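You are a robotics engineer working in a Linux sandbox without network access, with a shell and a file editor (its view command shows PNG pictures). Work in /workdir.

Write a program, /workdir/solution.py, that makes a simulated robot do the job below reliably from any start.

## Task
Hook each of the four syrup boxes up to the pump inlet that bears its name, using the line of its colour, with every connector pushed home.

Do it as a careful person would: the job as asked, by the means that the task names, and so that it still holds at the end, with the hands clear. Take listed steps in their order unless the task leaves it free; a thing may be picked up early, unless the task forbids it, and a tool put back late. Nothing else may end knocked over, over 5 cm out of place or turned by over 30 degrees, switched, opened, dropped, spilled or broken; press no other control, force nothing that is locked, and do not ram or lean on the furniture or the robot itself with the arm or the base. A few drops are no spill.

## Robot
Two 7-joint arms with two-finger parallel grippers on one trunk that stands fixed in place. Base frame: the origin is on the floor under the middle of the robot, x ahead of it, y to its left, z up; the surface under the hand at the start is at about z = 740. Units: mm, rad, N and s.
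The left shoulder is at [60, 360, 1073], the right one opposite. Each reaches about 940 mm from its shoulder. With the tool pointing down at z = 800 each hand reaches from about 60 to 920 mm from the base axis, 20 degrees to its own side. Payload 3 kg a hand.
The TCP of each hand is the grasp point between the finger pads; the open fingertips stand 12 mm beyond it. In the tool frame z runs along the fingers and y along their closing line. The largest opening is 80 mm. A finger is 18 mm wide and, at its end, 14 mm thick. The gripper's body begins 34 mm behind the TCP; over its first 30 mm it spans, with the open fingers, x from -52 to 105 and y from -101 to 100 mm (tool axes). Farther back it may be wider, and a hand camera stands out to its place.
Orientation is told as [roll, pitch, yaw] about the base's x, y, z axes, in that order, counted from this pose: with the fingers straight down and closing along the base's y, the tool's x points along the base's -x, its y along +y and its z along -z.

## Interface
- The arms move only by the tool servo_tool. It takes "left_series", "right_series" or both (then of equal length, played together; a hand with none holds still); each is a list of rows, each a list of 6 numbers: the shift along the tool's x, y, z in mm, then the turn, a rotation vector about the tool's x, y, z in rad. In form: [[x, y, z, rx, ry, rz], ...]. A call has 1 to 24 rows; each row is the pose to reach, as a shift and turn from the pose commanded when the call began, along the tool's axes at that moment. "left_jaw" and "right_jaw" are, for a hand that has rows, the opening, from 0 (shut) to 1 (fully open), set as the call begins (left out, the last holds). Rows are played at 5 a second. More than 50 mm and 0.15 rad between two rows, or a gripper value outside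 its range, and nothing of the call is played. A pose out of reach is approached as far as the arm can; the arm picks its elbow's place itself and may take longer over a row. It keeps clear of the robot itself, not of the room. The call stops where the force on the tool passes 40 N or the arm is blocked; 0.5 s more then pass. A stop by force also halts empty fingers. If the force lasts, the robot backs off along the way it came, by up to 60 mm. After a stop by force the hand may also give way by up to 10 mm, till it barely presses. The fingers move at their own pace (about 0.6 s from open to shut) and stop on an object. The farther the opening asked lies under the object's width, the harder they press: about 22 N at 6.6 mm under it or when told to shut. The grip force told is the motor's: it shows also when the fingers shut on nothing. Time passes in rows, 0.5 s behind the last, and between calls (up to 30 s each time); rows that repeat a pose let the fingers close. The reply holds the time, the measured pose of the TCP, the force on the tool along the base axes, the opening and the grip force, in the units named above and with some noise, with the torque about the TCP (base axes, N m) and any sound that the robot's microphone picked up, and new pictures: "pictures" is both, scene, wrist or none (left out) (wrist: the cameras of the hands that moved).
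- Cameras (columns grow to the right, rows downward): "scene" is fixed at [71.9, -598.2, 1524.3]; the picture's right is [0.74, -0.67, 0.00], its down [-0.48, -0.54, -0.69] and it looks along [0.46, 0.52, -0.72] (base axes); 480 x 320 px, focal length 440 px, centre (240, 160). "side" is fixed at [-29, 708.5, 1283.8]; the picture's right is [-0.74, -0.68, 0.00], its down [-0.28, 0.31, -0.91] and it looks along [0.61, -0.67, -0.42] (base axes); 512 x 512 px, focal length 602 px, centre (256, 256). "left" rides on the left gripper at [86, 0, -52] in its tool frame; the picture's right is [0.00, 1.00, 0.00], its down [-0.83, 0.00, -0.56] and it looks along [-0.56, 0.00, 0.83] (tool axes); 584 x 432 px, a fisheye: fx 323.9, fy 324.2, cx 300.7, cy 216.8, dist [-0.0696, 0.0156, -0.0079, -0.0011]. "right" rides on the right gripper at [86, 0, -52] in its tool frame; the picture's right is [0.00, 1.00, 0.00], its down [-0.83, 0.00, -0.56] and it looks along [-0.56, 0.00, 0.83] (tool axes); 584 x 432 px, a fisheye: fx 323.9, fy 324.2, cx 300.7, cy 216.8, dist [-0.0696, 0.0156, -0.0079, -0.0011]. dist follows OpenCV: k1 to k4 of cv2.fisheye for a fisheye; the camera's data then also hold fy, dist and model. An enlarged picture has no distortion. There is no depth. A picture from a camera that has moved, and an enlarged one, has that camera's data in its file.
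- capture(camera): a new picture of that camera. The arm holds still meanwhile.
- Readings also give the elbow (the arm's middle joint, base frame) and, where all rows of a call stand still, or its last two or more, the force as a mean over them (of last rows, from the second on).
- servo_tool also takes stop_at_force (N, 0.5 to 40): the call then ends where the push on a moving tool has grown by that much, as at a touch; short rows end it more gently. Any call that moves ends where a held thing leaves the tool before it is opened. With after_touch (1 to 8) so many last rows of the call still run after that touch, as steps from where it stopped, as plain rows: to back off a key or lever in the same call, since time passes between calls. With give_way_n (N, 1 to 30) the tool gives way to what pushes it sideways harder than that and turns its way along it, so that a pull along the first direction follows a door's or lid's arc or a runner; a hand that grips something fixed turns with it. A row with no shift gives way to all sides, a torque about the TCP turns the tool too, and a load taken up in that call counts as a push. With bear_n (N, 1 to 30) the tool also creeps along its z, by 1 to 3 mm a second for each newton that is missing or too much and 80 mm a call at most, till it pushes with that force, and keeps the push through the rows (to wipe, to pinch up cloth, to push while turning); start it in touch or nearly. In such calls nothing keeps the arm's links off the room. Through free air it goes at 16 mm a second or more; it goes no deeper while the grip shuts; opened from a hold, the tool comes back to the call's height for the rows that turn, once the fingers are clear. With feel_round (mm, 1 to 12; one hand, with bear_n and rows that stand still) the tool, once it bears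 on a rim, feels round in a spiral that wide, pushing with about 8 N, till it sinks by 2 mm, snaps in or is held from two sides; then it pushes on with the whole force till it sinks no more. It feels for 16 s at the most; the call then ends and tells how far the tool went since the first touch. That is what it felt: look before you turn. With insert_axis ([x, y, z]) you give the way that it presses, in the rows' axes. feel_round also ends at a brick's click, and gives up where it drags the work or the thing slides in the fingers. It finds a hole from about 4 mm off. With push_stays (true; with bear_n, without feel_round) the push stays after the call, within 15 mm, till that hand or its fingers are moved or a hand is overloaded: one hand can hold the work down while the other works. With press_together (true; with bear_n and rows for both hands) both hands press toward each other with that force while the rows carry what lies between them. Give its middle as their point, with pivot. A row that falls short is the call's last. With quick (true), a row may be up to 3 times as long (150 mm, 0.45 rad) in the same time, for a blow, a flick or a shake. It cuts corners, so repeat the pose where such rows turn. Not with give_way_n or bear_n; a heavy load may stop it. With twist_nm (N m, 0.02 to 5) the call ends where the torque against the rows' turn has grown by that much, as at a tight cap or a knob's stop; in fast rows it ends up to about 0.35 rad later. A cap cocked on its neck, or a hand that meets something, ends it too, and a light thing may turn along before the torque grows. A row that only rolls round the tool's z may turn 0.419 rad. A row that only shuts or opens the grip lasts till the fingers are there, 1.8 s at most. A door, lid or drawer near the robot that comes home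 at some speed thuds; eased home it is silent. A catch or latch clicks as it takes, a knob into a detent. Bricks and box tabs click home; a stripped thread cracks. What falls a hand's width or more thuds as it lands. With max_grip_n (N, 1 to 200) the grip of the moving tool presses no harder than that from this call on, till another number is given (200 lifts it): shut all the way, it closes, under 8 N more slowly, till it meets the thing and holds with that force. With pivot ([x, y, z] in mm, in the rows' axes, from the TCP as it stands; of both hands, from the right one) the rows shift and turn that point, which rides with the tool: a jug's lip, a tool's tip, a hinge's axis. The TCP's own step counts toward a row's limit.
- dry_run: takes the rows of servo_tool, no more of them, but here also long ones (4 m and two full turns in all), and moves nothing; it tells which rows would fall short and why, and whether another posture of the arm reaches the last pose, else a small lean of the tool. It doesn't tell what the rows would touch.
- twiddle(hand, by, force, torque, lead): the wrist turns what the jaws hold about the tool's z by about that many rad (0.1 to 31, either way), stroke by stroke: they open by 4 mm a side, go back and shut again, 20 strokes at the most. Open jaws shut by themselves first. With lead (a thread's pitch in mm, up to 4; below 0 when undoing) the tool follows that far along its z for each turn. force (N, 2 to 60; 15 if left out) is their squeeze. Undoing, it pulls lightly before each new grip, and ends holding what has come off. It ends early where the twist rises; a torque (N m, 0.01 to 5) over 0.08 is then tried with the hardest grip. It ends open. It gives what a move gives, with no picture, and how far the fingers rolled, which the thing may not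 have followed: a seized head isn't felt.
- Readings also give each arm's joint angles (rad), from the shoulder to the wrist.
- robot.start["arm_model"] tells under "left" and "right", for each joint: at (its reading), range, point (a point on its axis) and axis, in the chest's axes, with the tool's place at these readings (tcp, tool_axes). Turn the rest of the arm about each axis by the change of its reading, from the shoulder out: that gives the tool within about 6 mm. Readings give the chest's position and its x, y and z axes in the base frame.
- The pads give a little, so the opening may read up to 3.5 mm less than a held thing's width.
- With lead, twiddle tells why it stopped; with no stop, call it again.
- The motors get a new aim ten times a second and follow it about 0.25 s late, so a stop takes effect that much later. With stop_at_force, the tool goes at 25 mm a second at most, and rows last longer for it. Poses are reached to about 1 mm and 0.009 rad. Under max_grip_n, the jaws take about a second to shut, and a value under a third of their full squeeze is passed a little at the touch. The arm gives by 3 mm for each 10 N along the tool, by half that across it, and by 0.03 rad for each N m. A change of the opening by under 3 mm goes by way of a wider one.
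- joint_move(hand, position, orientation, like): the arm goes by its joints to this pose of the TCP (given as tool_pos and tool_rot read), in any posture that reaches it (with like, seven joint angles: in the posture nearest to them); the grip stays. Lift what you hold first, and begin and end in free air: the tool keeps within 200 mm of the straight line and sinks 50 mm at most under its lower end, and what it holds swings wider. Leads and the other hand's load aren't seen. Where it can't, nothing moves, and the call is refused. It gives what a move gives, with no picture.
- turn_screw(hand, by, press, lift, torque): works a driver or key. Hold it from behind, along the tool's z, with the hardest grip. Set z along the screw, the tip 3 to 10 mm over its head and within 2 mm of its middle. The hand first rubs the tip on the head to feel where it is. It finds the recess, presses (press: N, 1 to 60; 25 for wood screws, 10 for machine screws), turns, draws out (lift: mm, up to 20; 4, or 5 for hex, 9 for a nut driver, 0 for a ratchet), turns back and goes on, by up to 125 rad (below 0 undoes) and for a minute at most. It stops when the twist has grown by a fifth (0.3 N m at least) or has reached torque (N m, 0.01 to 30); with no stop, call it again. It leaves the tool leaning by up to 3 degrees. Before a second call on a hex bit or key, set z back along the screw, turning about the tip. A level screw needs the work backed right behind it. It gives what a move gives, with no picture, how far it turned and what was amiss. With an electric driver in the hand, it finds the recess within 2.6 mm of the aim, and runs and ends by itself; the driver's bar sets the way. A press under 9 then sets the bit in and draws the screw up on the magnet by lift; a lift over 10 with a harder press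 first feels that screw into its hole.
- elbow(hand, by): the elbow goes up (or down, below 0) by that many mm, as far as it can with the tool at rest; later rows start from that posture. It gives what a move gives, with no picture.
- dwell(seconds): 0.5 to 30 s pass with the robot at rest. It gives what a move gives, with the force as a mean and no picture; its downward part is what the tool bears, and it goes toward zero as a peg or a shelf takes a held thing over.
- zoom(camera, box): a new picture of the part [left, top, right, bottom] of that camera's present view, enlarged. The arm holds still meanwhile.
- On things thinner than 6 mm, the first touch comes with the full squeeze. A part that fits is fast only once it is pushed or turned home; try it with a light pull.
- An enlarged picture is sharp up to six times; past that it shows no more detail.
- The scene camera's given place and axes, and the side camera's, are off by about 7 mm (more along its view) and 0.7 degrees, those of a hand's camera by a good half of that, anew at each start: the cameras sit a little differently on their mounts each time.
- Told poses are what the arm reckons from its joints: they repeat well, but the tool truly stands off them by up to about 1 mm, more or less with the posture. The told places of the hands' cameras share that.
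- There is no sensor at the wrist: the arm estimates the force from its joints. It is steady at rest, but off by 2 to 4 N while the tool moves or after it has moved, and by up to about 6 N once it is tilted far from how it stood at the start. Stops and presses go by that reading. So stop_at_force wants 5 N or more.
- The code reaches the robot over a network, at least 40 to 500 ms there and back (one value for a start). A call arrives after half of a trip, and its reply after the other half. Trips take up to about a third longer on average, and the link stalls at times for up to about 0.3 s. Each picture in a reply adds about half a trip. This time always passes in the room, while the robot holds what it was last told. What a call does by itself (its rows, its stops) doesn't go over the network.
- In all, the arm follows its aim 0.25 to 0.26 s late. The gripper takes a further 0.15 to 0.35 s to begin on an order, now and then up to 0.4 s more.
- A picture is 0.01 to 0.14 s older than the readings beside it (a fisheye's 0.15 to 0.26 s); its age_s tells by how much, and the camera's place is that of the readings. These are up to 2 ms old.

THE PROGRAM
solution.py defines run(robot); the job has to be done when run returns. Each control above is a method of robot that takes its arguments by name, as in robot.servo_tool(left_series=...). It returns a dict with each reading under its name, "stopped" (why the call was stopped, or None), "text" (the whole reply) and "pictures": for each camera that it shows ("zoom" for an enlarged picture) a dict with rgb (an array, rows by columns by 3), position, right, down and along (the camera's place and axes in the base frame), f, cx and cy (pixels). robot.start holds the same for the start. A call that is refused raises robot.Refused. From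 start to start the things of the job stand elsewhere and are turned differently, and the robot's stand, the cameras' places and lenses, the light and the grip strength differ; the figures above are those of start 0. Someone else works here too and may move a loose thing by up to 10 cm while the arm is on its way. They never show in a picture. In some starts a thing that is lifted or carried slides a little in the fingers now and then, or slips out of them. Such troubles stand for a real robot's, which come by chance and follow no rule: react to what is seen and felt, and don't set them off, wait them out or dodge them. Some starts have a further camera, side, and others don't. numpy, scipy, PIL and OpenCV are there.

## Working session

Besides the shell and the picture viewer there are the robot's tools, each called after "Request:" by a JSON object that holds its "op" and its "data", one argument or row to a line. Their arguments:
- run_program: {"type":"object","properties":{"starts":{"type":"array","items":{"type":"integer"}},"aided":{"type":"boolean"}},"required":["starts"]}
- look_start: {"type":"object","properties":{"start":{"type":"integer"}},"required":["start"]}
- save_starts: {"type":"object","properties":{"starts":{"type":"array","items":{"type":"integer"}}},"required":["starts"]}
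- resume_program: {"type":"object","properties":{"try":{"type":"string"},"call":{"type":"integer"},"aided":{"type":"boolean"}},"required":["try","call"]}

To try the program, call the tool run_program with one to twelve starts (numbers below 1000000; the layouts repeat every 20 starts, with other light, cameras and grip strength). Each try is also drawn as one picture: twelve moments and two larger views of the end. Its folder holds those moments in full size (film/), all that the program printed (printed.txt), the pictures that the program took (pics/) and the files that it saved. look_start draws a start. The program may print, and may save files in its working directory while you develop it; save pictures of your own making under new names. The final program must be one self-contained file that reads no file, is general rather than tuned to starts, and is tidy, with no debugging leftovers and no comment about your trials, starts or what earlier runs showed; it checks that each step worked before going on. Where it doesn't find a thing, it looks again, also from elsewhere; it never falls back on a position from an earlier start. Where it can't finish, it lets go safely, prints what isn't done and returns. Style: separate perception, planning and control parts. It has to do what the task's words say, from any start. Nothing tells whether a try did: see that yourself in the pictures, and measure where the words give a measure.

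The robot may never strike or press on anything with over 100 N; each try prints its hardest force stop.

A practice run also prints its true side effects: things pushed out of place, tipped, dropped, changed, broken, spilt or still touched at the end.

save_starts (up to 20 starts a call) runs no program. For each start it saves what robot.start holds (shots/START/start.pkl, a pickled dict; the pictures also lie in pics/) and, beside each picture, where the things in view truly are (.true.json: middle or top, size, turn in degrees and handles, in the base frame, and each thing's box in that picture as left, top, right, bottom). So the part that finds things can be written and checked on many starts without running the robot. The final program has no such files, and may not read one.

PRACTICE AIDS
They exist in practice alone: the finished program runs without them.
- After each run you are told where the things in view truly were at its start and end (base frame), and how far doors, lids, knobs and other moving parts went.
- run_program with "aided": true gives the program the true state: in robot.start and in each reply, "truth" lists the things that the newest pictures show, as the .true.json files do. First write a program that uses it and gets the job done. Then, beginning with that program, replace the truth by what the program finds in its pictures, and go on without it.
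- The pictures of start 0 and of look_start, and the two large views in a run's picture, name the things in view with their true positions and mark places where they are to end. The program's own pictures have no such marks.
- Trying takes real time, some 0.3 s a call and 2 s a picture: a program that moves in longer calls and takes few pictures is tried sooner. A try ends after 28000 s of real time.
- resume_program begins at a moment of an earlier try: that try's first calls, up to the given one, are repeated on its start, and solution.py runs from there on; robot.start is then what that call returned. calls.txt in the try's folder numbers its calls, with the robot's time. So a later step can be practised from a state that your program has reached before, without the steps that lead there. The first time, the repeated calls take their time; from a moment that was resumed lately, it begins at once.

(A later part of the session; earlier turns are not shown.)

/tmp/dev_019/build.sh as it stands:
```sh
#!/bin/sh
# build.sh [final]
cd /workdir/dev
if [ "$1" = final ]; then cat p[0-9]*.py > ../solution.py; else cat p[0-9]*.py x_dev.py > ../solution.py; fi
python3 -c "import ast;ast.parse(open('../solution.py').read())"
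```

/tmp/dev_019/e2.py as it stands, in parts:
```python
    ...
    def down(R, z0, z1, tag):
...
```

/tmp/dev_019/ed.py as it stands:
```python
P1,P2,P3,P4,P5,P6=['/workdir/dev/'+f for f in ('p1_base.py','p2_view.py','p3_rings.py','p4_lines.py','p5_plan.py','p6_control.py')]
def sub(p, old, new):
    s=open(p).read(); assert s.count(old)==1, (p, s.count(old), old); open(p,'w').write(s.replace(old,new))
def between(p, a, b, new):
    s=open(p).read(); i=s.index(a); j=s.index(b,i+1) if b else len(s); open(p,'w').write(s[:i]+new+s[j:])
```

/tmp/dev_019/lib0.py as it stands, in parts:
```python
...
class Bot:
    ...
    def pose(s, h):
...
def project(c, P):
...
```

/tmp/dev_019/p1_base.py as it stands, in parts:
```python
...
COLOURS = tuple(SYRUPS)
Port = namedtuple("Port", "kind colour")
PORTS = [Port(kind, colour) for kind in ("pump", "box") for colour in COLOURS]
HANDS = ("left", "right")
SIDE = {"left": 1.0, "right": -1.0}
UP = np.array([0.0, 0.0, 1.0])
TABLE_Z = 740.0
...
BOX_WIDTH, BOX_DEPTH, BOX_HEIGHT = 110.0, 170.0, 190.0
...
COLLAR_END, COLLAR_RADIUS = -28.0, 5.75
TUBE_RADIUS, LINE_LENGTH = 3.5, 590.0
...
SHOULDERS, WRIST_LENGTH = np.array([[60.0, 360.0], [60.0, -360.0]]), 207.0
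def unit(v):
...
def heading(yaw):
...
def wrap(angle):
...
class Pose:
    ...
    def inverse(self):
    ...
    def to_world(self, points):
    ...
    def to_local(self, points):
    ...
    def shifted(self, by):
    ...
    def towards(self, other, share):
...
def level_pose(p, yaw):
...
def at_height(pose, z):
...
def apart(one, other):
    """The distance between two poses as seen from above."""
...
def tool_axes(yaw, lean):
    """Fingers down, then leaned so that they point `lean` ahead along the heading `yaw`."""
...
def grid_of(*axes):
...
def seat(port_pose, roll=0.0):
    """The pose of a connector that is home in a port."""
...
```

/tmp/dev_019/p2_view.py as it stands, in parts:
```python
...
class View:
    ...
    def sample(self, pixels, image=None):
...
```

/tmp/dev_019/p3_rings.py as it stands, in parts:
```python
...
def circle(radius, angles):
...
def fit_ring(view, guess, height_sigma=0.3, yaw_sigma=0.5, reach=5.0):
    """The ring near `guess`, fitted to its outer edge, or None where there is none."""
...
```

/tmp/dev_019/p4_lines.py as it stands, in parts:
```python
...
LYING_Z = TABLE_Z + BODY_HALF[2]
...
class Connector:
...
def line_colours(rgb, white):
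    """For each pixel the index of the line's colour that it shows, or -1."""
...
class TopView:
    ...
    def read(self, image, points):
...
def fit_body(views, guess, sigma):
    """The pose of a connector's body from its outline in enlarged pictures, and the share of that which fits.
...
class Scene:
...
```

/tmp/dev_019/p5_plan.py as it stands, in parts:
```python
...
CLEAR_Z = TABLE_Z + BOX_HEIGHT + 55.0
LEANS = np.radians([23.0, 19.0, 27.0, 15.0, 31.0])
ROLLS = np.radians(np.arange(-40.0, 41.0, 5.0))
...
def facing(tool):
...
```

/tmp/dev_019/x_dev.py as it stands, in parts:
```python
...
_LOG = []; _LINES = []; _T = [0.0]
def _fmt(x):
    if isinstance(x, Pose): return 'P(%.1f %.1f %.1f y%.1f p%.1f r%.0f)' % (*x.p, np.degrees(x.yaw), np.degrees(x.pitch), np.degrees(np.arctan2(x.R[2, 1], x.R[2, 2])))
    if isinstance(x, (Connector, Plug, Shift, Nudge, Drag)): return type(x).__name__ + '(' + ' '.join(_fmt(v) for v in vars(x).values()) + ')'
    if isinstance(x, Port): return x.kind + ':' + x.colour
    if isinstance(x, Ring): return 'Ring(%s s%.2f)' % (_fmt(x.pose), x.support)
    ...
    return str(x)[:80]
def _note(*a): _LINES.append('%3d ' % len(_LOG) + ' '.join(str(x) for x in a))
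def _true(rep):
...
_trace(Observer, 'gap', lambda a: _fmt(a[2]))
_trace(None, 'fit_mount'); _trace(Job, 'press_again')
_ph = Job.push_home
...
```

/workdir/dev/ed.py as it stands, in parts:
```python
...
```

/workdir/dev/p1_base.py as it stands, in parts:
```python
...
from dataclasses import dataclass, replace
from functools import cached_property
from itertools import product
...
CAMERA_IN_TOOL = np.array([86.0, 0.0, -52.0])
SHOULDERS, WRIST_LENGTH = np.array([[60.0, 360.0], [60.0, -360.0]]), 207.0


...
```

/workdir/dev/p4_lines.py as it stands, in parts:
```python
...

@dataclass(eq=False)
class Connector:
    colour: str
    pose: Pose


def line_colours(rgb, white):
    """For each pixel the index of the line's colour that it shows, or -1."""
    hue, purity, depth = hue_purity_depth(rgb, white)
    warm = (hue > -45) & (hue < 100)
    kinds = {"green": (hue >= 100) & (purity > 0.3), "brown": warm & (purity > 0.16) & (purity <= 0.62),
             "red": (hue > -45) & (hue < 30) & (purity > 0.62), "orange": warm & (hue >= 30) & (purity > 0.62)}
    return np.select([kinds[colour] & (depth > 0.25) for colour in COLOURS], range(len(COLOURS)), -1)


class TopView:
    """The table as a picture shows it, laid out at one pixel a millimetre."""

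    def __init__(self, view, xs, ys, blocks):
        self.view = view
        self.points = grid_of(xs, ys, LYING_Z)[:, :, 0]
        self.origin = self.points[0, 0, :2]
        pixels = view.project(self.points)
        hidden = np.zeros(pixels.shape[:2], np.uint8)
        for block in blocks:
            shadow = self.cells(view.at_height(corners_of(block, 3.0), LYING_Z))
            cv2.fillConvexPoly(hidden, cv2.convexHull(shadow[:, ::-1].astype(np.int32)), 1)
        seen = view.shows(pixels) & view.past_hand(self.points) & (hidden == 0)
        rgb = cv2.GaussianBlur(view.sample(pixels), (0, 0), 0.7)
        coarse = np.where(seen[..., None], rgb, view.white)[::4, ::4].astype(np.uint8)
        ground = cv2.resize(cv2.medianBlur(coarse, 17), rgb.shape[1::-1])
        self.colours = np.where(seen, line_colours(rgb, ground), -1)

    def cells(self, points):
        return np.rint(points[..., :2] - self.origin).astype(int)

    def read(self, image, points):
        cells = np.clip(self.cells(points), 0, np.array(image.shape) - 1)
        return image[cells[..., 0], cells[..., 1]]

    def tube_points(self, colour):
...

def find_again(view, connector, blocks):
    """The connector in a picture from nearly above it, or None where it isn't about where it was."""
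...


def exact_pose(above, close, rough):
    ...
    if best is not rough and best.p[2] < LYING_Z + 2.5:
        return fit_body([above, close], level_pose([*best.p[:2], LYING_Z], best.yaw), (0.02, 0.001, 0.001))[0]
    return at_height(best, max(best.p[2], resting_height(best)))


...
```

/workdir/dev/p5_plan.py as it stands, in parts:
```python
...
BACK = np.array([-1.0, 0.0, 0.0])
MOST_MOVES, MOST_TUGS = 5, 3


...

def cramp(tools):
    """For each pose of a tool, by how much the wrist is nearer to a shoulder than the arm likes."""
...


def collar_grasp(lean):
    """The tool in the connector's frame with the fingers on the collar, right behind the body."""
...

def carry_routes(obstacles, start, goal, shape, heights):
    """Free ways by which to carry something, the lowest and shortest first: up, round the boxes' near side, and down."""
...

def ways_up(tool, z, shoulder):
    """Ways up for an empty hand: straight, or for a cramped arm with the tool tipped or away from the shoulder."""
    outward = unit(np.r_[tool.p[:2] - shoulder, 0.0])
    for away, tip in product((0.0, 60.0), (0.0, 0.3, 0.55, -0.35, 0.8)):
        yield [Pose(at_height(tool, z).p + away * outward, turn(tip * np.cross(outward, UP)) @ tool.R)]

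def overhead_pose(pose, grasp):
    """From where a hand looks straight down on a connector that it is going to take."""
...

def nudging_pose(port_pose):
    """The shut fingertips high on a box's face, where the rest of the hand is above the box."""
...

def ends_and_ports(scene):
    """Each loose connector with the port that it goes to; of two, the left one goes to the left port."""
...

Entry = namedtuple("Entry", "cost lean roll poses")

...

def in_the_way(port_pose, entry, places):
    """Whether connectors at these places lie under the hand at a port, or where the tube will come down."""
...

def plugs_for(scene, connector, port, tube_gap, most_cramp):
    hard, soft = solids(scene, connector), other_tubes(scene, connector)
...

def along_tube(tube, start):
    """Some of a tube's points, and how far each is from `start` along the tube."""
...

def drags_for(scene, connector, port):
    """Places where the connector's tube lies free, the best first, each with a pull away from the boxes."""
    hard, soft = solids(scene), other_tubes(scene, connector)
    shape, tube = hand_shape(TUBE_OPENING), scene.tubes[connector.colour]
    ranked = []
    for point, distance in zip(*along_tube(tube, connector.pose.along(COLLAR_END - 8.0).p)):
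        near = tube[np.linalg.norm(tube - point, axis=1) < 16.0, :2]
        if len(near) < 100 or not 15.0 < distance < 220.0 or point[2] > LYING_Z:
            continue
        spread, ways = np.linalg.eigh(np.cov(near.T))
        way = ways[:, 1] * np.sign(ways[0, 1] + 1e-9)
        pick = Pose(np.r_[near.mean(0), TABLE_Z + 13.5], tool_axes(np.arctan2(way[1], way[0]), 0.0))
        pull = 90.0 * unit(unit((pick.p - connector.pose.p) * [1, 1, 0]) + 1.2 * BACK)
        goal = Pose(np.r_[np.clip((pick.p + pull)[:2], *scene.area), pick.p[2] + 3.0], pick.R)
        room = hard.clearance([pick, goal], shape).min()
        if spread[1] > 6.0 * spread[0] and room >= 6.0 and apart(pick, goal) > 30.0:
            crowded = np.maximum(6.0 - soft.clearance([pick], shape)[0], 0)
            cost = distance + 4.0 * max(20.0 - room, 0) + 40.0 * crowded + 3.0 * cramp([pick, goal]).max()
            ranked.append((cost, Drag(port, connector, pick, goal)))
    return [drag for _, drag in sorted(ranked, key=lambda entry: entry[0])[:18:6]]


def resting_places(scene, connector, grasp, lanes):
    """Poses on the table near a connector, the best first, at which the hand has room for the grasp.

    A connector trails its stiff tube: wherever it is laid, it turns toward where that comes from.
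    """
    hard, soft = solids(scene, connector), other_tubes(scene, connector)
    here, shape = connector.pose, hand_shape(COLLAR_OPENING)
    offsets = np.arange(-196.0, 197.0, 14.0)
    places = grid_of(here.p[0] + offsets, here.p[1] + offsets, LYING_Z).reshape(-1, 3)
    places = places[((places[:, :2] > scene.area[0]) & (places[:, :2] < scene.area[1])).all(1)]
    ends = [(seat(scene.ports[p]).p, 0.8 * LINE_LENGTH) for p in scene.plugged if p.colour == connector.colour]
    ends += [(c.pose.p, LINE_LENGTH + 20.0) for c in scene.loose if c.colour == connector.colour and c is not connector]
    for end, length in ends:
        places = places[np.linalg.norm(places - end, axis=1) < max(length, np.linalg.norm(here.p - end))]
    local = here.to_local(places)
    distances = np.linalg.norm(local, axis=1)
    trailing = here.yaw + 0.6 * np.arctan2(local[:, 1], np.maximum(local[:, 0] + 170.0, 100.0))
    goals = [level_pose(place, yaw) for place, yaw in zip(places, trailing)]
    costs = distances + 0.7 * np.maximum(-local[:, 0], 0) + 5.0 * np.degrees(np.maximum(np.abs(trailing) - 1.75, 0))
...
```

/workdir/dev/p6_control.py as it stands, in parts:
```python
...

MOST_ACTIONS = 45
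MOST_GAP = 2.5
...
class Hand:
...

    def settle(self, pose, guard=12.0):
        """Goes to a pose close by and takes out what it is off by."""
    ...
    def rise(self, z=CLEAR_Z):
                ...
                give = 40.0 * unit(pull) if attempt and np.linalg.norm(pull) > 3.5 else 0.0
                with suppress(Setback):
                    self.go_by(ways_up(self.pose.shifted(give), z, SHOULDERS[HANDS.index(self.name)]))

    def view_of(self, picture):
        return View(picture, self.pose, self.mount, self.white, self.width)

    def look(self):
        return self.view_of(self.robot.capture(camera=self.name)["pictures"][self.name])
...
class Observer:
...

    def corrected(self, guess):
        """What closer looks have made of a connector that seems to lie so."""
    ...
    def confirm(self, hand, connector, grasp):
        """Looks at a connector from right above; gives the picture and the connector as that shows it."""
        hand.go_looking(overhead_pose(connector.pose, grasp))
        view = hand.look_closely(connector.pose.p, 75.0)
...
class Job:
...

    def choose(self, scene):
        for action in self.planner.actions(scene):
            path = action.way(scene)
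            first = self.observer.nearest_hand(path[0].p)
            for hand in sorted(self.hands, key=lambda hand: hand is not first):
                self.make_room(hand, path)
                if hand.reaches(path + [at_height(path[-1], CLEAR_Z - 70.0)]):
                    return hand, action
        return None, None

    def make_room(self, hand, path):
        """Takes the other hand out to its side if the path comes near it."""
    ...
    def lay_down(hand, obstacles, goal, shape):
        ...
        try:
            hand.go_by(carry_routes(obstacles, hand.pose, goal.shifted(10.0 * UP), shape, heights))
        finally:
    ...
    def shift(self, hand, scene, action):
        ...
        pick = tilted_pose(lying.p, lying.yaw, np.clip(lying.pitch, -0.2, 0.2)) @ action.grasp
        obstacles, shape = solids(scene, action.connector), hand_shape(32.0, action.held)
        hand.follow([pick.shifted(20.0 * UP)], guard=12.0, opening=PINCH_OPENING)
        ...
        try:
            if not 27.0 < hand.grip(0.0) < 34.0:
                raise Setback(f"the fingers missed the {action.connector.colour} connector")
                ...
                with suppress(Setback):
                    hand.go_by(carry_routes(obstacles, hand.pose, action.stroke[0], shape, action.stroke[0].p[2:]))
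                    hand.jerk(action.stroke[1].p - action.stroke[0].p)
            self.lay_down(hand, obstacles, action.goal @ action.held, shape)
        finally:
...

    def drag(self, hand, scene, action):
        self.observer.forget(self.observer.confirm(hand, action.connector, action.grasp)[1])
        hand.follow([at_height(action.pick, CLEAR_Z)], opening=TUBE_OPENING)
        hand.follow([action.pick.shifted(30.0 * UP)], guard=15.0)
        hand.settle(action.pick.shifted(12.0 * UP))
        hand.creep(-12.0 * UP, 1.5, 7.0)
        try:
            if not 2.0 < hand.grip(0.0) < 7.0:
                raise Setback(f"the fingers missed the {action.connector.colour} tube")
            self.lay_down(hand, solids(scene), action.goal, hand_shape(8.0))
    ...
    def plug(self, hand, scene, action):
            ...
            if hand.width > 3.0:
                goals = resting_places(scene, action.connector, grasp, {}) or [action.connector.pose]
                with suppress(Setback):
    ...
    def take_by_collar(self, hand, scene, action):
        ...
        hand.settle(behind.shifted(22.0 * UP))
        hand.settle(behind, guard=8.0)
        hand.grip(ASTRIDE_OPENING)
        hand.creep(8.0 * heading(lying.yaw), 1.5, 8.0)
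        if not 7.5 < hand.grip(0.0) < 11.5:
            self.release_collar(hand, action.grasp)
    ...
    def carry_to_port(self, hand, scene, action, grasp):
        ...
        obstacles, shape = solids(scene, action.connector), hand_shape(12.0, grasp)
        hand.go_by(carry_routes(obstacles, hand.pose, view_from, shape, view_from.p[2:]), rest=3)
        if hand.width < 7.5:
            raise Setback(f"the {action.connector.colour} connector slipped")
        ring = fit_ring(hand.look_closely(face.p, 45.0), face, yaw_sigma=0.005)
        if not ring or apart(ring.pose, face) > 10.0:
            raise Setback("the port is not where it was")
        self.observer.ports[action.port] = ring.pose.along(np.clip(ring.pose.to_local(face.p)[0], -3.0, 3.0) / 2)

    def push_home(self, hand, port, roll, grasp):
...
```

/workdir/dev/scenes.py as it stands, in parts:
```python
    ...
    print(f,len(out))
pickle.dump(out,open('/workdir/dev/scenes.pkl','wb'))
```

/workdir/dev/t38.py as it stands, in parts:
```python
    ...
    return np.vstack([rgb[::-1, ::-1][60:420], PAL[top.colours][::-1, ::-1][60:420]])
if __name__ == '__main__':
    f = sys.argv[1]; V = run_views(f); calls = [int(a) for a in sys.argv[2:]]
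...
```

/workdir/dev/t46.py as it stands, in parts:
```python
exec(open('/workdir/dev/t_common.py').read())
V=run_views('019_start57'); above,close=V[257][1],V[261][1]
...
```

```bash
cd /workdir/dev && python3 - <<'E'
exec(open('ed.py').read())
sub(P4,'''        return fit_body([above, close], level_pose([*best.p[:2], LYING_Z], best.yaw), (0.02, 0.001, 0.001))[0]
''','''        flat, support = fit_body([above, close], level_pose([*best.p[:2], LYING_Z], best.yaw), (0.02, 0.001, 0.001))
        if support > most - 0.25:
            return flat
''')
sub(P1,'''SHOULDERS, WRIST_LENGTH = np.array([[60.0, 360.0], [60.0, -360.0]]), 207.0
''','''SHOULDERS = {hand: np.array([60.0, 360.0 * SIDE[hand], 1073.0]) for hand in HANDS}
UPPER_ARM, FOREARM, FOREARM_KINK, WRIST_OFFSET, WRIST_LENGTH = 326.6, 392.8, 0.21, 88.0, 207.0
''')

sub(P5,"MOST_MOVES, MOST_TUGS = 5, 3\n","EASY_STRAIN, MOST_STRAIN = 25.0, 110.0\nMOST_MOVES, MOST_TUGS = 7, 3\n")
between(P5,"def cramp(tools):","def collar_grasp(lean):",'''def strain(hand, tools):
    """For each pose of a tool, by how much the arm is more folded, stretched or cocked at the wrist than it likes."""
    pointing = np.array([tool.R[:, 2] for tool in tools])
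    wrists = np.array([tool.p for tool in tools]) - WRIST_LENGTH * pointing
    outward = wrists - SHOULDERS[hand]
    along, across = np.sum(outward * pointing, 1), np.linalg.norm(np.cross(outward, pointing), axis=1) - WRIST_OFFSET
    span = np.hypot(along, across)
    spread = np.arccos(np.clip((span ** 2 + FOREARM ** 2 - UPPER_ARM ** 2) / (2 * span * FOREARM), -1.0, 1.0))
    wrist_bend = np.arctan2(across, along) - spread - FOREARM_KINK
    to_other_arm = np.linalg.norm((wrists - SHOULDERS[hand] * [1, -1, 1])[:, :2], axis=1)
    excess = np.array([235.0 - span, -100.0 * wrist_bend, 0.1 * (span - 520.0), 2.0 * (span - 680.0), 270.0 - to_other_arm])
    return np.maximum(excess, 0).sum(0)


def strain_from_above(hand, tools):
    """For each pose of a tool, the worst strain on the way straight down to it."""
    lifted = [[at_height(tool, z) for tool in tools] for z in (CLEAR_Z - 110.0, CLEAR_Z)]
    return np.max([strain(hand, poses) for poses in [tools] + lifted], 0)


''')
sub(P5,'''    outward = unit(np.r_[tool.p[:2] - shoulder, 0.0])
''','''    outward = unit((tool.p - shoulder) * [1, 1, 0])
''')
between(P5,"def carry_routes(obstacles","def ways_up(",'''def carry_routes(hand, obstacles, start, goal, shape, heights):
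    """Free ways by which to carry something up, round the boxes' near side and down; the easiest first."""
    routes = []
    for z in list(heights) + [CLEAR_Z - 70.0, CLEAR_Z - 35.0, CLEAR_Z]:
        first, last = at_height(start, z), at_height(goal, z)
        middle = first.towards(last, 0.5)
        detours = [[], [Pose(middle.p, first.R)], [Pose(middle.p, last.R)], [middle.shifted(-40.0 * BACK)]]
        detours += [[pose.shifted(back * BACK) for pose in poses] for back in (30.0, 60.0, 100.0, 150.0)
                    for poses in ([middle], [first, last])]
        for detour in detours:
            poses = [first] + steps_along(first, detour + [last], 10.0, 0.08)
            gaps = obstacles.clearance(poses, shape)
            if gaps.min() >= min(14.0, gaps[0] - 1.0, gaps[-1] - 1.0):
                cost = strain(hand, poses).max() + 0.3 * (z - min(heights)) + 0.5 * len(poses) + 3.0 * len(detour)
                routes.append((cost, [first] + detour + [last, goal]))
    return [route for _, route in sorted(routes, key=lambda entry: entry[0])[:20]]


''')
between(P5,"def overhead_pose(pose, grasp):","def nudging_pose(",'''def overhead_pose(hand, pose, grasp):
    """From where a hand looks straight down on a connector, facing as it will take that if the arm allows."""
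    shares = np.array([1.0, 0.7, 0.4, 0.0])
    tools = [camera_at(at_height(pose, CLEAR_Z + 75.0).p, share * facing(pose @ grasp), np.radians(-15.0)) for share in shares]
    return tools[int(np.argmin(strain(hand, tools) - 30.0 * shares))]


def viewing_pose(home, grasp):
    """Where the hand stops on its way in, to look at the port."""
    return home.along(-36.0).shifted(68.0 * home.R[:, 2]) @ grasp


''')
between(P5,"@dataclass\nclass Plug:","def ends_and_ports(scene):",'''@dataclass
class Action:
    """Something that a hand does so that a connector gets into a port; `grasp` is the tool in the connector's frame."""
    hand: str
    port: Port
    connector: Connector
    grasp: Pose
    cost: float

    def way_down(self):
        pick = self.connector.pose @ self.grasp
        return [overhead_pose(self.hand, self.connector.pose, self.grasp), at_height(pick, CLEAR_Z), pick]


@dataclass
class Plug(Action):
    """Take a connector by its collar and push it into its port."""
    roll: float
    route: list
    easy: bool
    tube_gap: float

    def way(self, scene):
        home = seat(scene.ports[self.port], self.roll)
        return self.way_down() + self.route + [home.along(-28.0) @ self.grasp, home @ self.grasp]


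@dataclass
class Shift(Action):
    """Pinch a connector by its ends and lay it where a hand can get at its collar; the tool goes to `goal`."""
    goal: Pose

    def way(self, _scene):
        way = self.way_down()
        return way + [way[-1].shifted(35.0 * UP), self.goal.shifted(35.0 * UP), self.goal]


@dataclass
class Tug(Shift):
    """Jerk a tube out from under a box, too fast for the heavy box to follow, and lay its connector down."""
    stroke: list

    def way(self, scene):
        way = super().way(scene)
        return way[:-2] + self.stroke + way[-2:]


@dataclass
class Drag(Shift):
    """Draw a connector out of a corner by its tube."""


@dataclass
class Nudge(Action):
    """Push back a box that stands in the hand's way to a port."""
    box: Port
    distance: float

    def way(self, scene):
        start, end = (scene.ports[self.box].along(depth) @ self.grasp for depth in (-15.0, self.distance))
        return [at_height(start, CLEAR_Z), start, end, start]


''')
between(P5,"def nudging_pose(port_pose):","@dataclass\nclass Action:","")
between(P5,'Entry = namedtuple("Entry"',"def in_the_way(",'''Entry = namedtuple("Entry", "cost hand lean roll strain poses")


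def entries(obstacles, port_pose, margin=4.0):
    """For each hand and lean that allow it, the best roll with which to push a connector home; the best first."""
    found = []
    for lean in LEANS:
        grasp, homes = collar_grasp(lean), [seat(port_pose, roll) for roll in ROLLS]
        ways = [[home.along(depth) @ grasp for depth in (1.5, -20.0)] for home in homes]
        room = obstacles.clearance(sum(ways, []), HAND_SHAPE).reshape(-1, 2).min(1)
        for hand in HANDS:
            strains = strain(hand, [viewing_pose(home, grasp) for home in homes])
            costs = np.degrees(np.abs(ROLLS) + 0.8 * abs(lean - LEANS[0])) + 2.5 * np.maximum(11.0 - room, 0) + strains
            costs[(room < margin) | (strains > MOST_STRAIN)] = np.inf
            best = int(np.argmin(costs))
            if np.isfinite(costs[best]):
                found.append(Entry(costs[best], hand, lean, ROLLS[best], strains[best], ways[best]))
    return sorted(found, key=lambda entry: entry.cost)


def nudges_for(scene, connector, port):
    """Pushes of a box that let a hand at a port: shut fingertips high on the box's face, the hand above its top."""
    fingertips = Pose(np.array([-fingertip_reach(LEANS[0]), 0.0, 108.0]), tool_axes(0.0, LEANS[0]))
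    boxes = [box for box in PORTS if box.kind == "box" and box != port and apart(scene.ports[box], scene.ports[port]) < 280.0]
    for box, distance in product(boxes, (10.0, 20.0, 30.0, 40.0)):
        moved = replace(scene, ports={**scene.ports, box: scene.ports[box].along(distance)}, loose=[])
        if entries(solids(moved), scene.ports[port], 7.0):
            for hand in HANDS:
                cost = distance + strain(hand, [scene.ports[box] @ fingertips])[0]
                yield Nudge(hand, port, connector, fingertips, cost, box, distance)


''')
between(P5,"def plugs_for(scene","def along_tube(",'''def plugs_for(scene, connector, port):
    hard, soft = solids(scene, connector), other_tubes(scene, connector)
    shape, options = hand_shape(COLLAR_OPENING), entries(hard, scene.ports[port])
    for entry in options:
        grasp = collar_grasp(entry.lean)
        poses = [connector.pose.along(back) @ grasp for back in (0.0, -5.0)]
        view_from = viewing_pose(seat(scene.ports[port], entry.roll), grasp)
        route = [at_height(poses[0], view_from.p[2]), view_from]
        worst = max(strain_from_above(entry.hand, poses).max(), strain(entry.hand, steps_along(route[0], route, 40.0, 0.3)).max())
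        if hard.clearance(poses, shape).min() >= 4.0 and worst < MOST_STRAIN:
            cost = entry.cost + max(worst - entry.strain, 0.0)
            easy = worst < entry.strain + EASY_STRAIN and cost < options[0].cost + 2 * EASY_STRAIN
            yield Plug(entry.hand, port, connector, grasp, cost, entry.roll, route, easy, soft.clearance(poses, shape).min())


def shifts_for(scene, connector, port, lanes, least=15.0):
    """Ways to lay the connector where it can be taken by its collar, out of the way of the given entries."""
    hard, soft = solids(scene, connector), other_tubes(scene, connector)
    here, shape = connector.pose, hand_shape(PINCH_OPENING)
    options = list(product((-np.pi / 2, np.pi / 2), np.radians([0, -10, 10, -20, 20]), PINCH_LEANS))
    grasps = [pinch_grasp(side + skew, tilt) for side, skew, tilt in options]
    picks = [here @ grasp for grasp in grasps]
    room = hard.clearance(picks, shape)
    costs = (np.degrees([abs(skew) + 0.2 * abs(tilt - PINCH_LEANS[0]) + 0.3 * abs(wrap(here.yaw + side))
                         for side, skew, tilt in options])
             + 3.0 * np.maximum(12.0 - room, 0) + 3.0 * np.maximum(2.0 - soft.clearance(picks, shape), 0))
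    goals, goal_costs = resting_places(scene, connector, port, lanes, least) if room.max() >= 3.0 else ([], [])
    for hand in HANDS if goals else ():
        strains = strain_from_above(hand, picks)
        for k in [k for k in np.argsort(costs + strains) if room[k] >= 3.0 and strains[k] < MOST_STRAIN][:3]:
            side, _, tilt = options[k]
            tilts = np.array([tilt, max(tilt, 0.0)])
            tools = [goal @ pinch_grasp(side, then) for goal in goals for then in tilts]
            totals = 0.3 * np.add.outer(goal_costs, 100.0 * (tilts - tilt)).ravel() + strain_from_above(hand, tools)
            totals[hard.clearance(tools, shape) < 5.0] = np.inf
            if np.isfinite(totals.min()):
                yield Shift(hand, port, connector, grasps[k], costs[k] + strains[k] + totals.min(), tools[np.argmin(totals)])


def tugs_for(scene, box):
    """Ways to free the tube that is nearest to a corner of a box, by a tug that slants away from the boxes."""
    corners = scene.ports[box].to_world([[0.0, side * BOX_WIDTH / 2, 0.0] for side in (-1, 1)])[:, :2]
    gaps = {colour: cdist(corners, tube[:, :2]).min(1, initial=np.inf) for colour, tube in scene.tubes.items()}
    colour = min(gaps, key=lambda colour: gaps[colour].min())
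    pin = np.r_[corners[np.argmin(gaps[colour])], LYING_Z + 32.0]
    for connector, port in ends_and_ports(scene):
        if port.colour == colour and gaps[colour].min() < 20.0:
            away, hard = (connector.pose.p - pin)[:2], solids(scene, connector)
            for shift, swing in product(shifts_for(scene, connector, port, {}), (0.35, 0.6)):
                yaw = np.arctan2(away[1], away[0]) + swing * np.sign(away[1])
                stroke = [level_pose(pin + (np.linalg.norm(away) + extra) * heading(yaw), yaw) @ shift.grasp
                          for extra in (-35.0, 55.0)]
                if hard.clearance(stroke, hand_shape(32.0, shift.grasp)).min() > 5.0:
                    cost = shift.cost + strain(shift.hand, stroke).max() - 30.0 * swing
                    yield Tug(**vars(replace(shift, cost=cost)), stroke=stroke)


''')
between(P5,"def drags_for(scene",None,'''def drags_for(scene, connector, port):
    """Places where the connector's tube lies free, each with a pull away from the connector and from the boxes."""
    hard, soft = solids(scene), other_tubes(scene, connector)
    shape, tube = hand_shape(TUBE_OPENING), scene.tubes[connector.colour]
    seats = [seat(scene.ports[other]) for other in scene.plugged if other.colour == connector.colour]
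    drags = []
    for point, distance in zip(*along_tube(tube, connector.pose.along(COLLAR_END - 8.0).p)):
        near = tube[np.linalg.norm(tube - point, axis=1) < 16.0, :2]
        if len(near) < 100 or not 15.0 < distance < 380.0 or point[2] > LYING_Z:
            continue
        spread, ways = np.linalg.eigh(np.cov(near.T))
        way = ways[:, 1] * np.sign(ways[0, 1] + 1e-9)
        pick = Pose(np.r_[near.mean(0), TABLE_Z + 13.5], tool_axes(np.arctan2(way[1], way[0]), 0.0))
        pull = (80.0 + 0.2 * distance) * unit(unit((pick.p - connector.pose.p) * [1, 1, 0]) + 0.9 * BACK)
        goal = Pose(np.r_[np.clip((pick.p + pull)[:2], *scene.area), pick.p[2] + 3.0], pick.R)
        room = hard.clearance([pick, goal], shape).min()
        taut = any(apart(goal, end) > max(apart(pick, end), LINE_LENGTH - distance - 120.0) for end in seats)
        if spread[1] > 6.0 * spread[0] and room >= 6.0 and apart(pick, goal) > 30.0 and not taut:
            crowded = np.maximum(6.0 - soft.clearance([pick], shape)[0], 0)
            for hand in HANDS:
                cost = 0.3 * distance + max(20.0 - room, 0) + 12.0 * crowded + strain_from_above(hand, [pick, goal]).max()
                drags.append(Drag(hand, port, connector, connector.pose.inverse() @ pick, cost, goal))
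    return sorted(drags, key=lambda drag: drag.cost)[:30:5]


def resting_places(scene, connector, port, lanes, least):
    """Poses on the table, at least so far from a connector, at which a hand can take it for its port; and their costs.

    A connector trails its stiff tube: wherever it is laid, it turns toward where that comes from.
    """
    hard, soft = solids(scene, connector), other_tubes(scene, connector)
    here, shape = connector.pose, hand_shape(COLLAR_OPENING)
    offsets = np.arange(-224.0, 225.0, 16.0)
    places = grid_of(here.p[0] + offsets, here.p[1] + offsets, LYING_Z).reshape(-1, 3)
    places = places[((places[:, :2] > scene.area[0]) & (places[:, :2] < scene.area[1])).all(1)]
    ends = [(seat(scene.ports[p]).p, 0.8 * LINE_LENGTH) for p in scene.plugged if p.colour == connector.colour]
    ends += [(c.pose.p, LINE_LENGTH + 20.0) for c in scene.loose if c.colour == connector.colour and c is not connector]
    for end, length in ends:
        places = places[np.linalg.norm(places - end, axis=1) < max(length, np.linalg.norm(here.p - end))]
    options = entries(solids(replace(scene, loose=[])), scene.ports[port])
    if not options or not len(places):
        return [], []
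    local = here.to_local(places)
    distances = np.linalg.norm(local, axis=1)
    trailing = wrap(here.yaw + 0.6 * np.arctan2(local[:, 1], np.maximum(local[:, 0] + 170.0, 100.0)))
    goals = [level_pose(place, yaw) for place, yaw in zip(places, trailing)]
    costs = distances + 0.7 * np.maximum(-local[:, 0], 0) + 2.0 * np.degrees(np.maximum(np.abs(trailing) - 1.75, 0))
    costs += 8.0 * np.maximum(6.0 - soft.clearance(goals, CONNECTOR_SHAPE), 0)
    for other, entry in lanes.items():
        costs += 250.0 * in_the_way(scene.ports[other], entry, places)
    room = hard.clearance(goals, CONNECTOR_SHAPE)
    for twist in (-0.25, 0.25):
        tools = [goal @ level_pose(np.zeros(3), twist) @ collar_grasp(options[0].lean) for goal in goals]
        room = np.minimum(room, hard.clearance(tools, shape))
        strains = {hand: strain_from_above(hand, tools) for hand in HANDS}
        costs += 4.0 * np.maximum(14.0 - soft.clearance(tools, shape), 0)
        costs += 1.5 * np.min([entry.cost - options[0].cost + strains[entry.hand] for entry in options], 0)
    costs += 5.0 * np.maximum(25.0 - room, 0)
    best = [k for k in np.argsort(costs) if room[k] >= 5.0 and distances[k] >= least][:60]
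    return [goals[k] for k in best], costs[best]


class Planner:
    """Proposes what to do next, and remembers what has failed.

    The pump's ends go before the boxes' ends, as hardly a connector lies where their tubes come
    down. Ports at which the hand has to roll go before their neighbours. A connector is shifted only
    where it can't well be taken as it lies, or where it is in the way.
    """

    def __init__(self):
        self.failed, self.moves, self.tugs = [], Counter(), 0

    def note(self, action, worked):
        self.moves[action.port] += not isinstance(action, Plug)
        self.tugs += isinstance(action, Tug)
        if not worked:
            self.failed.append(action)

    def failures(self, kind, connector):
        """How often an action of this kind has failed on the connector as it lies now."""
        return sum(type(action) is kind and action.connector.colour == connector.colour
                   and apart(action.connector.pose, connector.pose) < 12.0 for action in self.failed)

    def ranked(self, actions):
        """The actions by their cost, to which each failure of their like adds."""
        def cost(action):
            alike = [old for old in self.failed if (type(old), old.port, old.hand) == (type(action), action.port, action.hand)]
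            return action.cost + sum(25.0 if np.allclose(old.grasp.R, action.grasp.R) else 12.0 for old in alike)

        return sorted(actions, key=cost)

    def actions(self, scene):
        for box in scene.propped if self.tugs < MOST_TUGS else ():
            yield from self.ranked(tugs_for(scene, box))
        fixed = solids(replace(scene, loose=[]))
        ends, best = {}, {}
        for connector, port in ends_and_ports(scene):
            options = entries(fixed, scene.ports[port])
            if options:
                ends[port], best[port] = connector, options[0]
            elif self.moves[port] < MOST_MOVES:
                yield from self.ranked(nudges_for(scene, connector, port))
        rank = {port: (port.kind == "box", -round(abs(np.degrees(best[port].roll)) / 20)) for port in ends}
        for counts, level in product(((0, 1), (2, 3)), sorted(set(rank.values()))):
            for actions in self.remedies(scene, ends, best, rank, level, counts):
                yield from self.ranked(actions)

    def remedies(self, scene, ends, best, rank, level, counts):
        """Groups of actions for the ports of one rank, the most direct first, of kinds that have failed so often."""
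        def due(kind, port):
            return self.failures(kind, ends[port]) == count and (kind is Plug or self.moves[port] < MOST_MOVES)

        @cache
        def plugs(port):
            return list(plugs_for(scene, ends[port], port))

        hindering = {port: [other for other in ends if other != port
                            and in_the_way(scene.ports[port], best[port], ends[other].pose.p[None])[0]]
                     for port in ends if rank[port] == level}
        stage = sorted(hindering, key=lambda port: (len(hindering[port]), -ends[port].pose.p[0]))
        to_move = [(port, moved) for port in stage for moved in hindering[port] or [port]]
        for count in counts:
            free = [port for port in stage if due(Plug, port) and not hindering[port]]
            for port in free:
                yield (plug for plug in plugs(port) if plug.easy and (plug.tube_gap > 1.0 or self.moves[port] >= 2))
            for port, moved in (pair for pair in to_move if due(Shift, pair[1])):
                lanes = {other: best[other] for other in ends if other != moved and (other == port or rank[other] < rank[moved])}
                yield shifts_for(scene, ends[moved], moved, lanes, 15.0 + 20.0 * self.moves[moved])
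            yield from map(plugs, free)
            yield from (drags_for(scene, ends[moved], moved) for _, moved in to_move if due(Drag, moved))
        for count, port in product(counts, stage):
            if hindering[port] and due(Plug, port):
                yield plugs(port)
''')
sub(P1,"from functools import cached_property","from functools import cache, cached_property")

# control
sub(P6,"MOST_ACTIONS = 45","MOST_ACTIONS = 55")
sub(P6,"SHOULDERS[HANDS.index(self.name)]","SHOULDERS[self.name]")
sub(P6,"hand.go_looking(overhead_pose(connector.pose, grasp))","hand.go_looking(overhead_pose(hand.name, connector.pose, grasp))")
between(P6,"    def choose(self, scene):","    def make_room(",'''    def choose(self, scene):
        for action in self.planner.actions(scene):
            hand, path = self.hands[HANDS.index(action.hand)], action.way(scene)
            self.make_room(hand, path)
            if hand.reaches(path + [at_height(path[-1], CLEAR_Z - 70.0)]):
                return hand, action
        return None, None

''')
sub(P6,"hand.go_by(carry_routes(obstacles, hand.pose, goal.shifted(10.0 * UP), shape, heights))","hand.carry(obstacles, goal.shifted(10.0 * UP), shape, heights)")
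sub(P6,"hand.go_by(carry_routes(obstacles, hand.pose, action.stroke[0], shape, action.stroke[0].p[2:]))","hand.carry(obstacles, action.stroke[0], shape, action.stroke[0].p[2:])")
sub(P6,"hand.go_by(carry_routes(obstacles, hand.pose, view_from, shape, view_from.p[2:]), rest=3)","hand.carry(obstacles, view_from, shape, view_from.p[2:], rest=3)")
sub(P6,'''    def settle(self, pose, guard=12.0):''','''    def carry(self, obstacles, goal, shape, heights, rest=0):
        self.go_by(carry_routes(self.name, obstacles, self.pose, goal, shape, heights), rest)

    def settle(self, pose, guard=12.0):''')
sub(P6,"hand_shape(32.0, action.held)","hand_shape(32.0, action.grasp)")
sub(P6,"action.goal @ action.held","action.goal")
sub(P6,"27.0 < hand.grip(0.0) < 34.0","27.0 < hand.grip(0.0) < 39.0")
between(P6,"    def drag(self, hand, scene, action):","        try:\n            if not 2.0 <",'''    def drag(self, hand, scene, action):
        self.observer.forget(self.observer.confirm(hand, action.connector, action.grasp)[1])
        _, above, pick = action.way_down()
        hand.follow([above], opening=TUBE_OPENING)
        hand.follow([pick.shifted(30.0 * UP)], guard=15.0)
        hand.settle(pick.shifted(12.0 * UP))
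        hand.creep(-12.0 * UP, 1.5, 7.0)
''')
sub(P6,"2.0 < hand.grip(0.0) < 7.0","2.0 < hand.grip(0.0) < 10.0")
sub(P6,"goals = resting_places(scene, action.connector, grasp, {}) or [action.connector.pose]","goals = resting_places(scene, action.connector, action.port, {}, 15.0)[0] or [action.connector.pose]")
sub(P6,'''        hand.settle(behind, guard=8.0)
        hand.grip(ASTRIDE_OPENING)
        hand.creep(8.0 * heading(lying.yaw), 1.5, 8.0)
''','''        with suppress(Setback):
            hand.settle(behind, guard=8.0)
        if not hand.is_at(behind, 5.0, 0.05):
            raise Setback(f"the fingers can't get down to the {action.connector.colour} connector's collar")
        hand.grip(ASTRIDE_OPENING)
        hand.creep(8.0 * heading(lying.yaw), 1.5, 8.0)
''')
sub(P6,'''        ring = fit_ring(hand.look_closely(face.p, 45.0), face, yaw_sigma=0.005)
        if not ring or apart(ring.pose, face) > 10.0:
            raise Setback("the port is not where it was")
        self.observer.ports[action.port] = ring.pose.along(np.clip(ring.pose.to_local(face.p)[0], -3.0, 3.0) / 2)
''','''        self.observer.refine(hand, action.port)
''')
sub(P6,'''    def corrected(self, guess):''','''    def refine(self, hand, port):
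        """Takes a port's place from close by; where the held tube hides too much of its ring, only checks it."""
        face = self.ports[port]
        view = hand.look_closely(face.p, 45.0)
        ring = fit_ring(view, face, yaw_sigma=0.005)
        if ring and apart(ring.pose, face) < 10.0:
            self.ports[port] = ring.pose.along(np.clip(ring.pose.to_local(face.p)[0], -3.0, 3.0) / 2)
        elif not shows_ring(view, face, port.colour):
            raise Setback("the port is not where it was")

    def corrected(self, guess):''')
sub(P4,'''def find_again(view, connector, blocks):''','''def shows_ring(view, pose, colour):
    rgb = view.sample(view.project(pose.to_world(circle(14.5, np.arange(24) * np.pi / 12))))
    return np.mean(line_colours(rgb, view.white) == COLOURS.index(colour)) > 0.5


def find_again(view, connector, blocks):''')
sub('x_dev.py',"    if isinstance(x, (Connector, Plug, Shift, Nudge, Drag)): return type(x).__name__ + '(' + ' '.join(_fmt(v) for v in vars(x).values()) + ')'\n",
'''    if isinstance(x, Action): return '%s %s %s at %.0f %.0f y%.0f grasp y%.0f l%.0f cost %.0f ' % (type(x).__name__, x.hand, _fmt(x.port), *x.connector.pose.p[:2], np.degrees(x.connector.pose.yaw), np.degrees(facing(x.grasp)), -np.degrees(x.grasp.pitch), x.cost) + ('roll %.0f easy %d tube %.0f' % (np.degrees(x.roll), x.easy, x.tube_gap) if isinstance(x, Plug) else 'goal %.0f %.0f f%.0f l%.0f' % (*x.goal.p[:2], np.degrees(facing(x.goal)), -np.degrees(x.goal.pitch)) if isinstance(x, Shift) else '')
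    if isinstance(x, Connector): return type(x).__name__ + '(' + ' '.join(_fmt(v) for v in vars(x).values()) + ')'
''')
sub('x_dev.py',"_trace(None, 'fit_mount');","_trace(None, 'shows_ring'); _trace(None, 'fit_mount');")
E
./build.sh; cat > t47.py <<'E'
exec(open('/workdir/dev/t_common.py').read())
from itertools import islice
x=open('/workdir/dev/x_dev.py').read(); exec(x[x.index('def _fmt'):x.index('def _note')])
S=pickle.load(open('/workdir/dev/scenes.pkl','rb'))
def mk(e):
    f,c,ports,pl,loose,tubes,area=e
    return Scene({Port(*k):level_pose(*v) for k,v in ports.items()},{Port(*p) for p in pl},[],[Connector(k,level_pose([x,y,LYING_Z],a)) for k,x,y,a in loose],{k:v.astype(float) for k,v in tubes.items()},area)
if __name__=='__main__':
  for a in sys.argv[2:]:
    s,c=a.split(':')
    for e in ([e for e in S if e[0].endswith(s)] if c=='all' else [min((e for e in S if e[0].endswith(s)),key=lambda e:abs(e[1]-int(c)))]):
        t=time.time(); acts=list(islice(Planner().actions(mk(e)),int(sys.argv[1])))
        print(e[0][-2:],e[1],'%.1fs'%(time.time()-t),*['\n    '*(len(acts)>1)+_fmt(a) for a in acts])
E
python3 t47.py 1 44:all; python3 t47.py 6 57:488 57:644 57:676 44:597
```

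```text
44 34 0.4s Plug right pump:orange at 232 224 y81 grasp y0 l19 cost 19 roll 0 easy 1 tube 13
44 49 0.4s Plug right pump:orange at 232 227 y80 grasp y0 l19 cost 19 roll 0 easy 1 tube 13
44 91 0.2s Plug right pump:green at 369 -35 y-138 grasp y0 l23 cost 0 roll 0 easy 1 tube 10
44 134 0.5s Plug right pump:orange at 232 227 y80 grasp y0 l19 cost 19 roll 0 easy 1 tube 13
44 157 0.5s Plug right pump:orange at 232 227 y80 grasp y0 l19 cost 19 roll 0 easy 1 tube 13
44 180 0.3s Plug left pump:brown at 355 235 y126 grasp y0 l23 cost 0 roll 0 easy 1 tube 7
44 219 0.4s Plug right pump:orange at 232 227 y80 grasp y0 l19 cost 19 roll 0 easy 1 tube 13
44 239 0.4s Plug right pump:orange at 232 227 y80 grasp y0 l19 cost 19 roll 0 easy 1 tube 14
44 264 0.4s Plug left pump:orange at 233 198 y75 grasp y0 l27 cost 11 roll 5 easy 1 tube 28
44 304 0.8s Shift left pump:red at 287 -230 y-108 grasp y110 l-10 cost 112 goal 241 -168 f-35 l-10
44 321 0.8s Shift left pump:red at 288 -230 y-111 grasp y110 l-10 cost 119 goal 242 -168 f-38 l-10
44 341 0.8s Shift left pump:red at 288 -230 y-111 grasp y110 l-10 cost 119 goal 242 -168 f-38 l-10
44 359 0.8s Shift left pump:red at 286 -228 y-114 grasp y110 l-10 cost 123 goal 240 -166 f-41 l-10
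44 388 0.8s Shift left pump:red at 260 -232 y-72 grasp y110 l-10 cost 104 goal 342 -134 f45 l-10
44 411 0.2s Plug left pump:red at 348 -140 y-18 grasp y0 l23 cost 2 roll 0 easy 1 tube 19
44 451 0.7s Shift left box:green at 296 394 y141 grasp y-90 l-30 cost 143 goal 347 274 f72 l-30
44 493 0.2s Plug right box:orange at 250 -157 y-69 grasp y0 l23 cost 35 roll -35 easy 1 tube 77
44 526 0.6s Shift left box:green at 296 395 y141 grasp y-90 l-30 cost 142 goal 347 275 f72 l-30
44 550 0.2s Plug right box:red at 255 347 y90 grasp y0 l27 cost 70 roll 30 easy 1 tube 21
44 573 0.2s Plug right box:red at 266 254 y54 grasp y0 l23 cost 66 roll 30 easy 1 tube 76
44 596 1.0s Shift left box:red at 363 186 y12 grasp y-90 l-0 cost 52 goal 363 138 f-88 l-0
44 658 0.2s Plug right box:red at 364 146 y-3 grasp y0 l27 cost 67 roll 30 easy 1 tube 2
44 720 0.2s Plug right box:red at 422 200 y3 grasp y0 l27 cost 67 roll 30 easy 1 tube 1
44 782 0.2s Plug right box:red at 481 298 y15 grasp y0 l27 cost 67 roll 30 easy 1 tube 2
44 815 0.3s Plug right box:red at 484 272 y3 grasp y0 l23 cost 51 roll 30 easy 1 tube -1
44 833 0.3s Plug right box:red at 484 272 y3 grasp y0 l23 cost 51 roll 30 easy 1 tube -1
44 855 0.3s Plug right box:red at 484 272 y3 grasp y0 l23 cost 51 roll 30 easy 1 tube -1
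44 879 0.9s Shift left box:red at 401 265 y12 grasp y-90 l-0 cost 89 goal 353 137 f-107 l-0
44 914 0.2s Plug left box:green at 264 376 y159 grasp y0 l27 cost 36 roll 30 easy 1 tube 8
44 951 0.6s Shift left box:green at 292 390 y153 grasp y-100 l-30 cost 162 goal 279 382 f67 l-30
44 982 0.2s Plug left box:green at 278 378 y156 grasp y0 l23 cost 34 roll 30 easy 1 tube 5
44 1019 0.7s Shift right box:green at 292 365 y159 grasp y-70 l28 cost 195 goal 325 213 f100 l28
44 1059 0.0s
44 1077 0.7s Shift right box:green at 292 363 y162 grasp y-70 l33 cost 186 goal 326 210 f103 l33
44 1117 0.0s
57 483 2.1s 
    Shift left box:green at 503 457 y75 grasp y-80 l28 cost 353 goal 351 327 f13 l28 
    Shift left box:green at 503 457 y75 grasp y-80 l33 cost 382 goal 350 327 f13 l33 
    Shift left box:green at 503 457 y75 grasp y-70 l33 cost 383 goal 350 327 f13 l33 
    Plug left box:red at 324 220 y66 grasp y0 l19 cost 124 roll -25 easy 0 tube 12 
    Shift left box:green at 503 457 y75 grasp y-80 l28 cost 353 goal 351 327 f13 l28 
    Shift left box:green at 503 457 y75 grasp y-80 l33 cost 382 goal 350 327 f13 l33
57 643 1.9s 
    Shift left box:green at 504 460 y93 grasp y-90 l33 cost 326 goal 321 326 f40 l33 
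    Shift left box:green at 504 460 y93 grasp y-100 l33 cost 343 goal 321 326 f40 l33 
    Plug left box:red at 323 221 y60 grasp y0 l19 cost 128 roll -25 easy 0 tube 11 
    Shift left box:green at 504 460 y93 grasp y-90 l33 cost 326 goal 321 326 f40 l33 
    Shift left box:green at 504 460 y93 grasp y-100 l33 cost 343 goal 321 326 f40 l33
57 676 0.6s
44 596 1.0s 
    Shift left box:red at 363 186 y12 grasp y-90 l-0 cost 52 goal 363 138 f-88 l-0 
    Shift left box:red at 363 186 y12 grasp y-90 l-10 cost 54 goal 363 135 f-88 l-10 
    Shift right box:red at 363 186 y12 grasp y-90 l-10 cost 54 goal 363 135 f-88 l-10 
    Shift right box:red at 363 186 y12 grasp y-90 l-0 cost 55 goal 363 138 f-88 l-0 
    Shift left box:red at 363 186 y12 grasp y-90 l-20 cost 56 goal 363 132 f-88 l-20 
    Shift right box:red at 363 186 y12 grasp y-90 l-20 cost 56 goal 363 132 f-88 l-20
```

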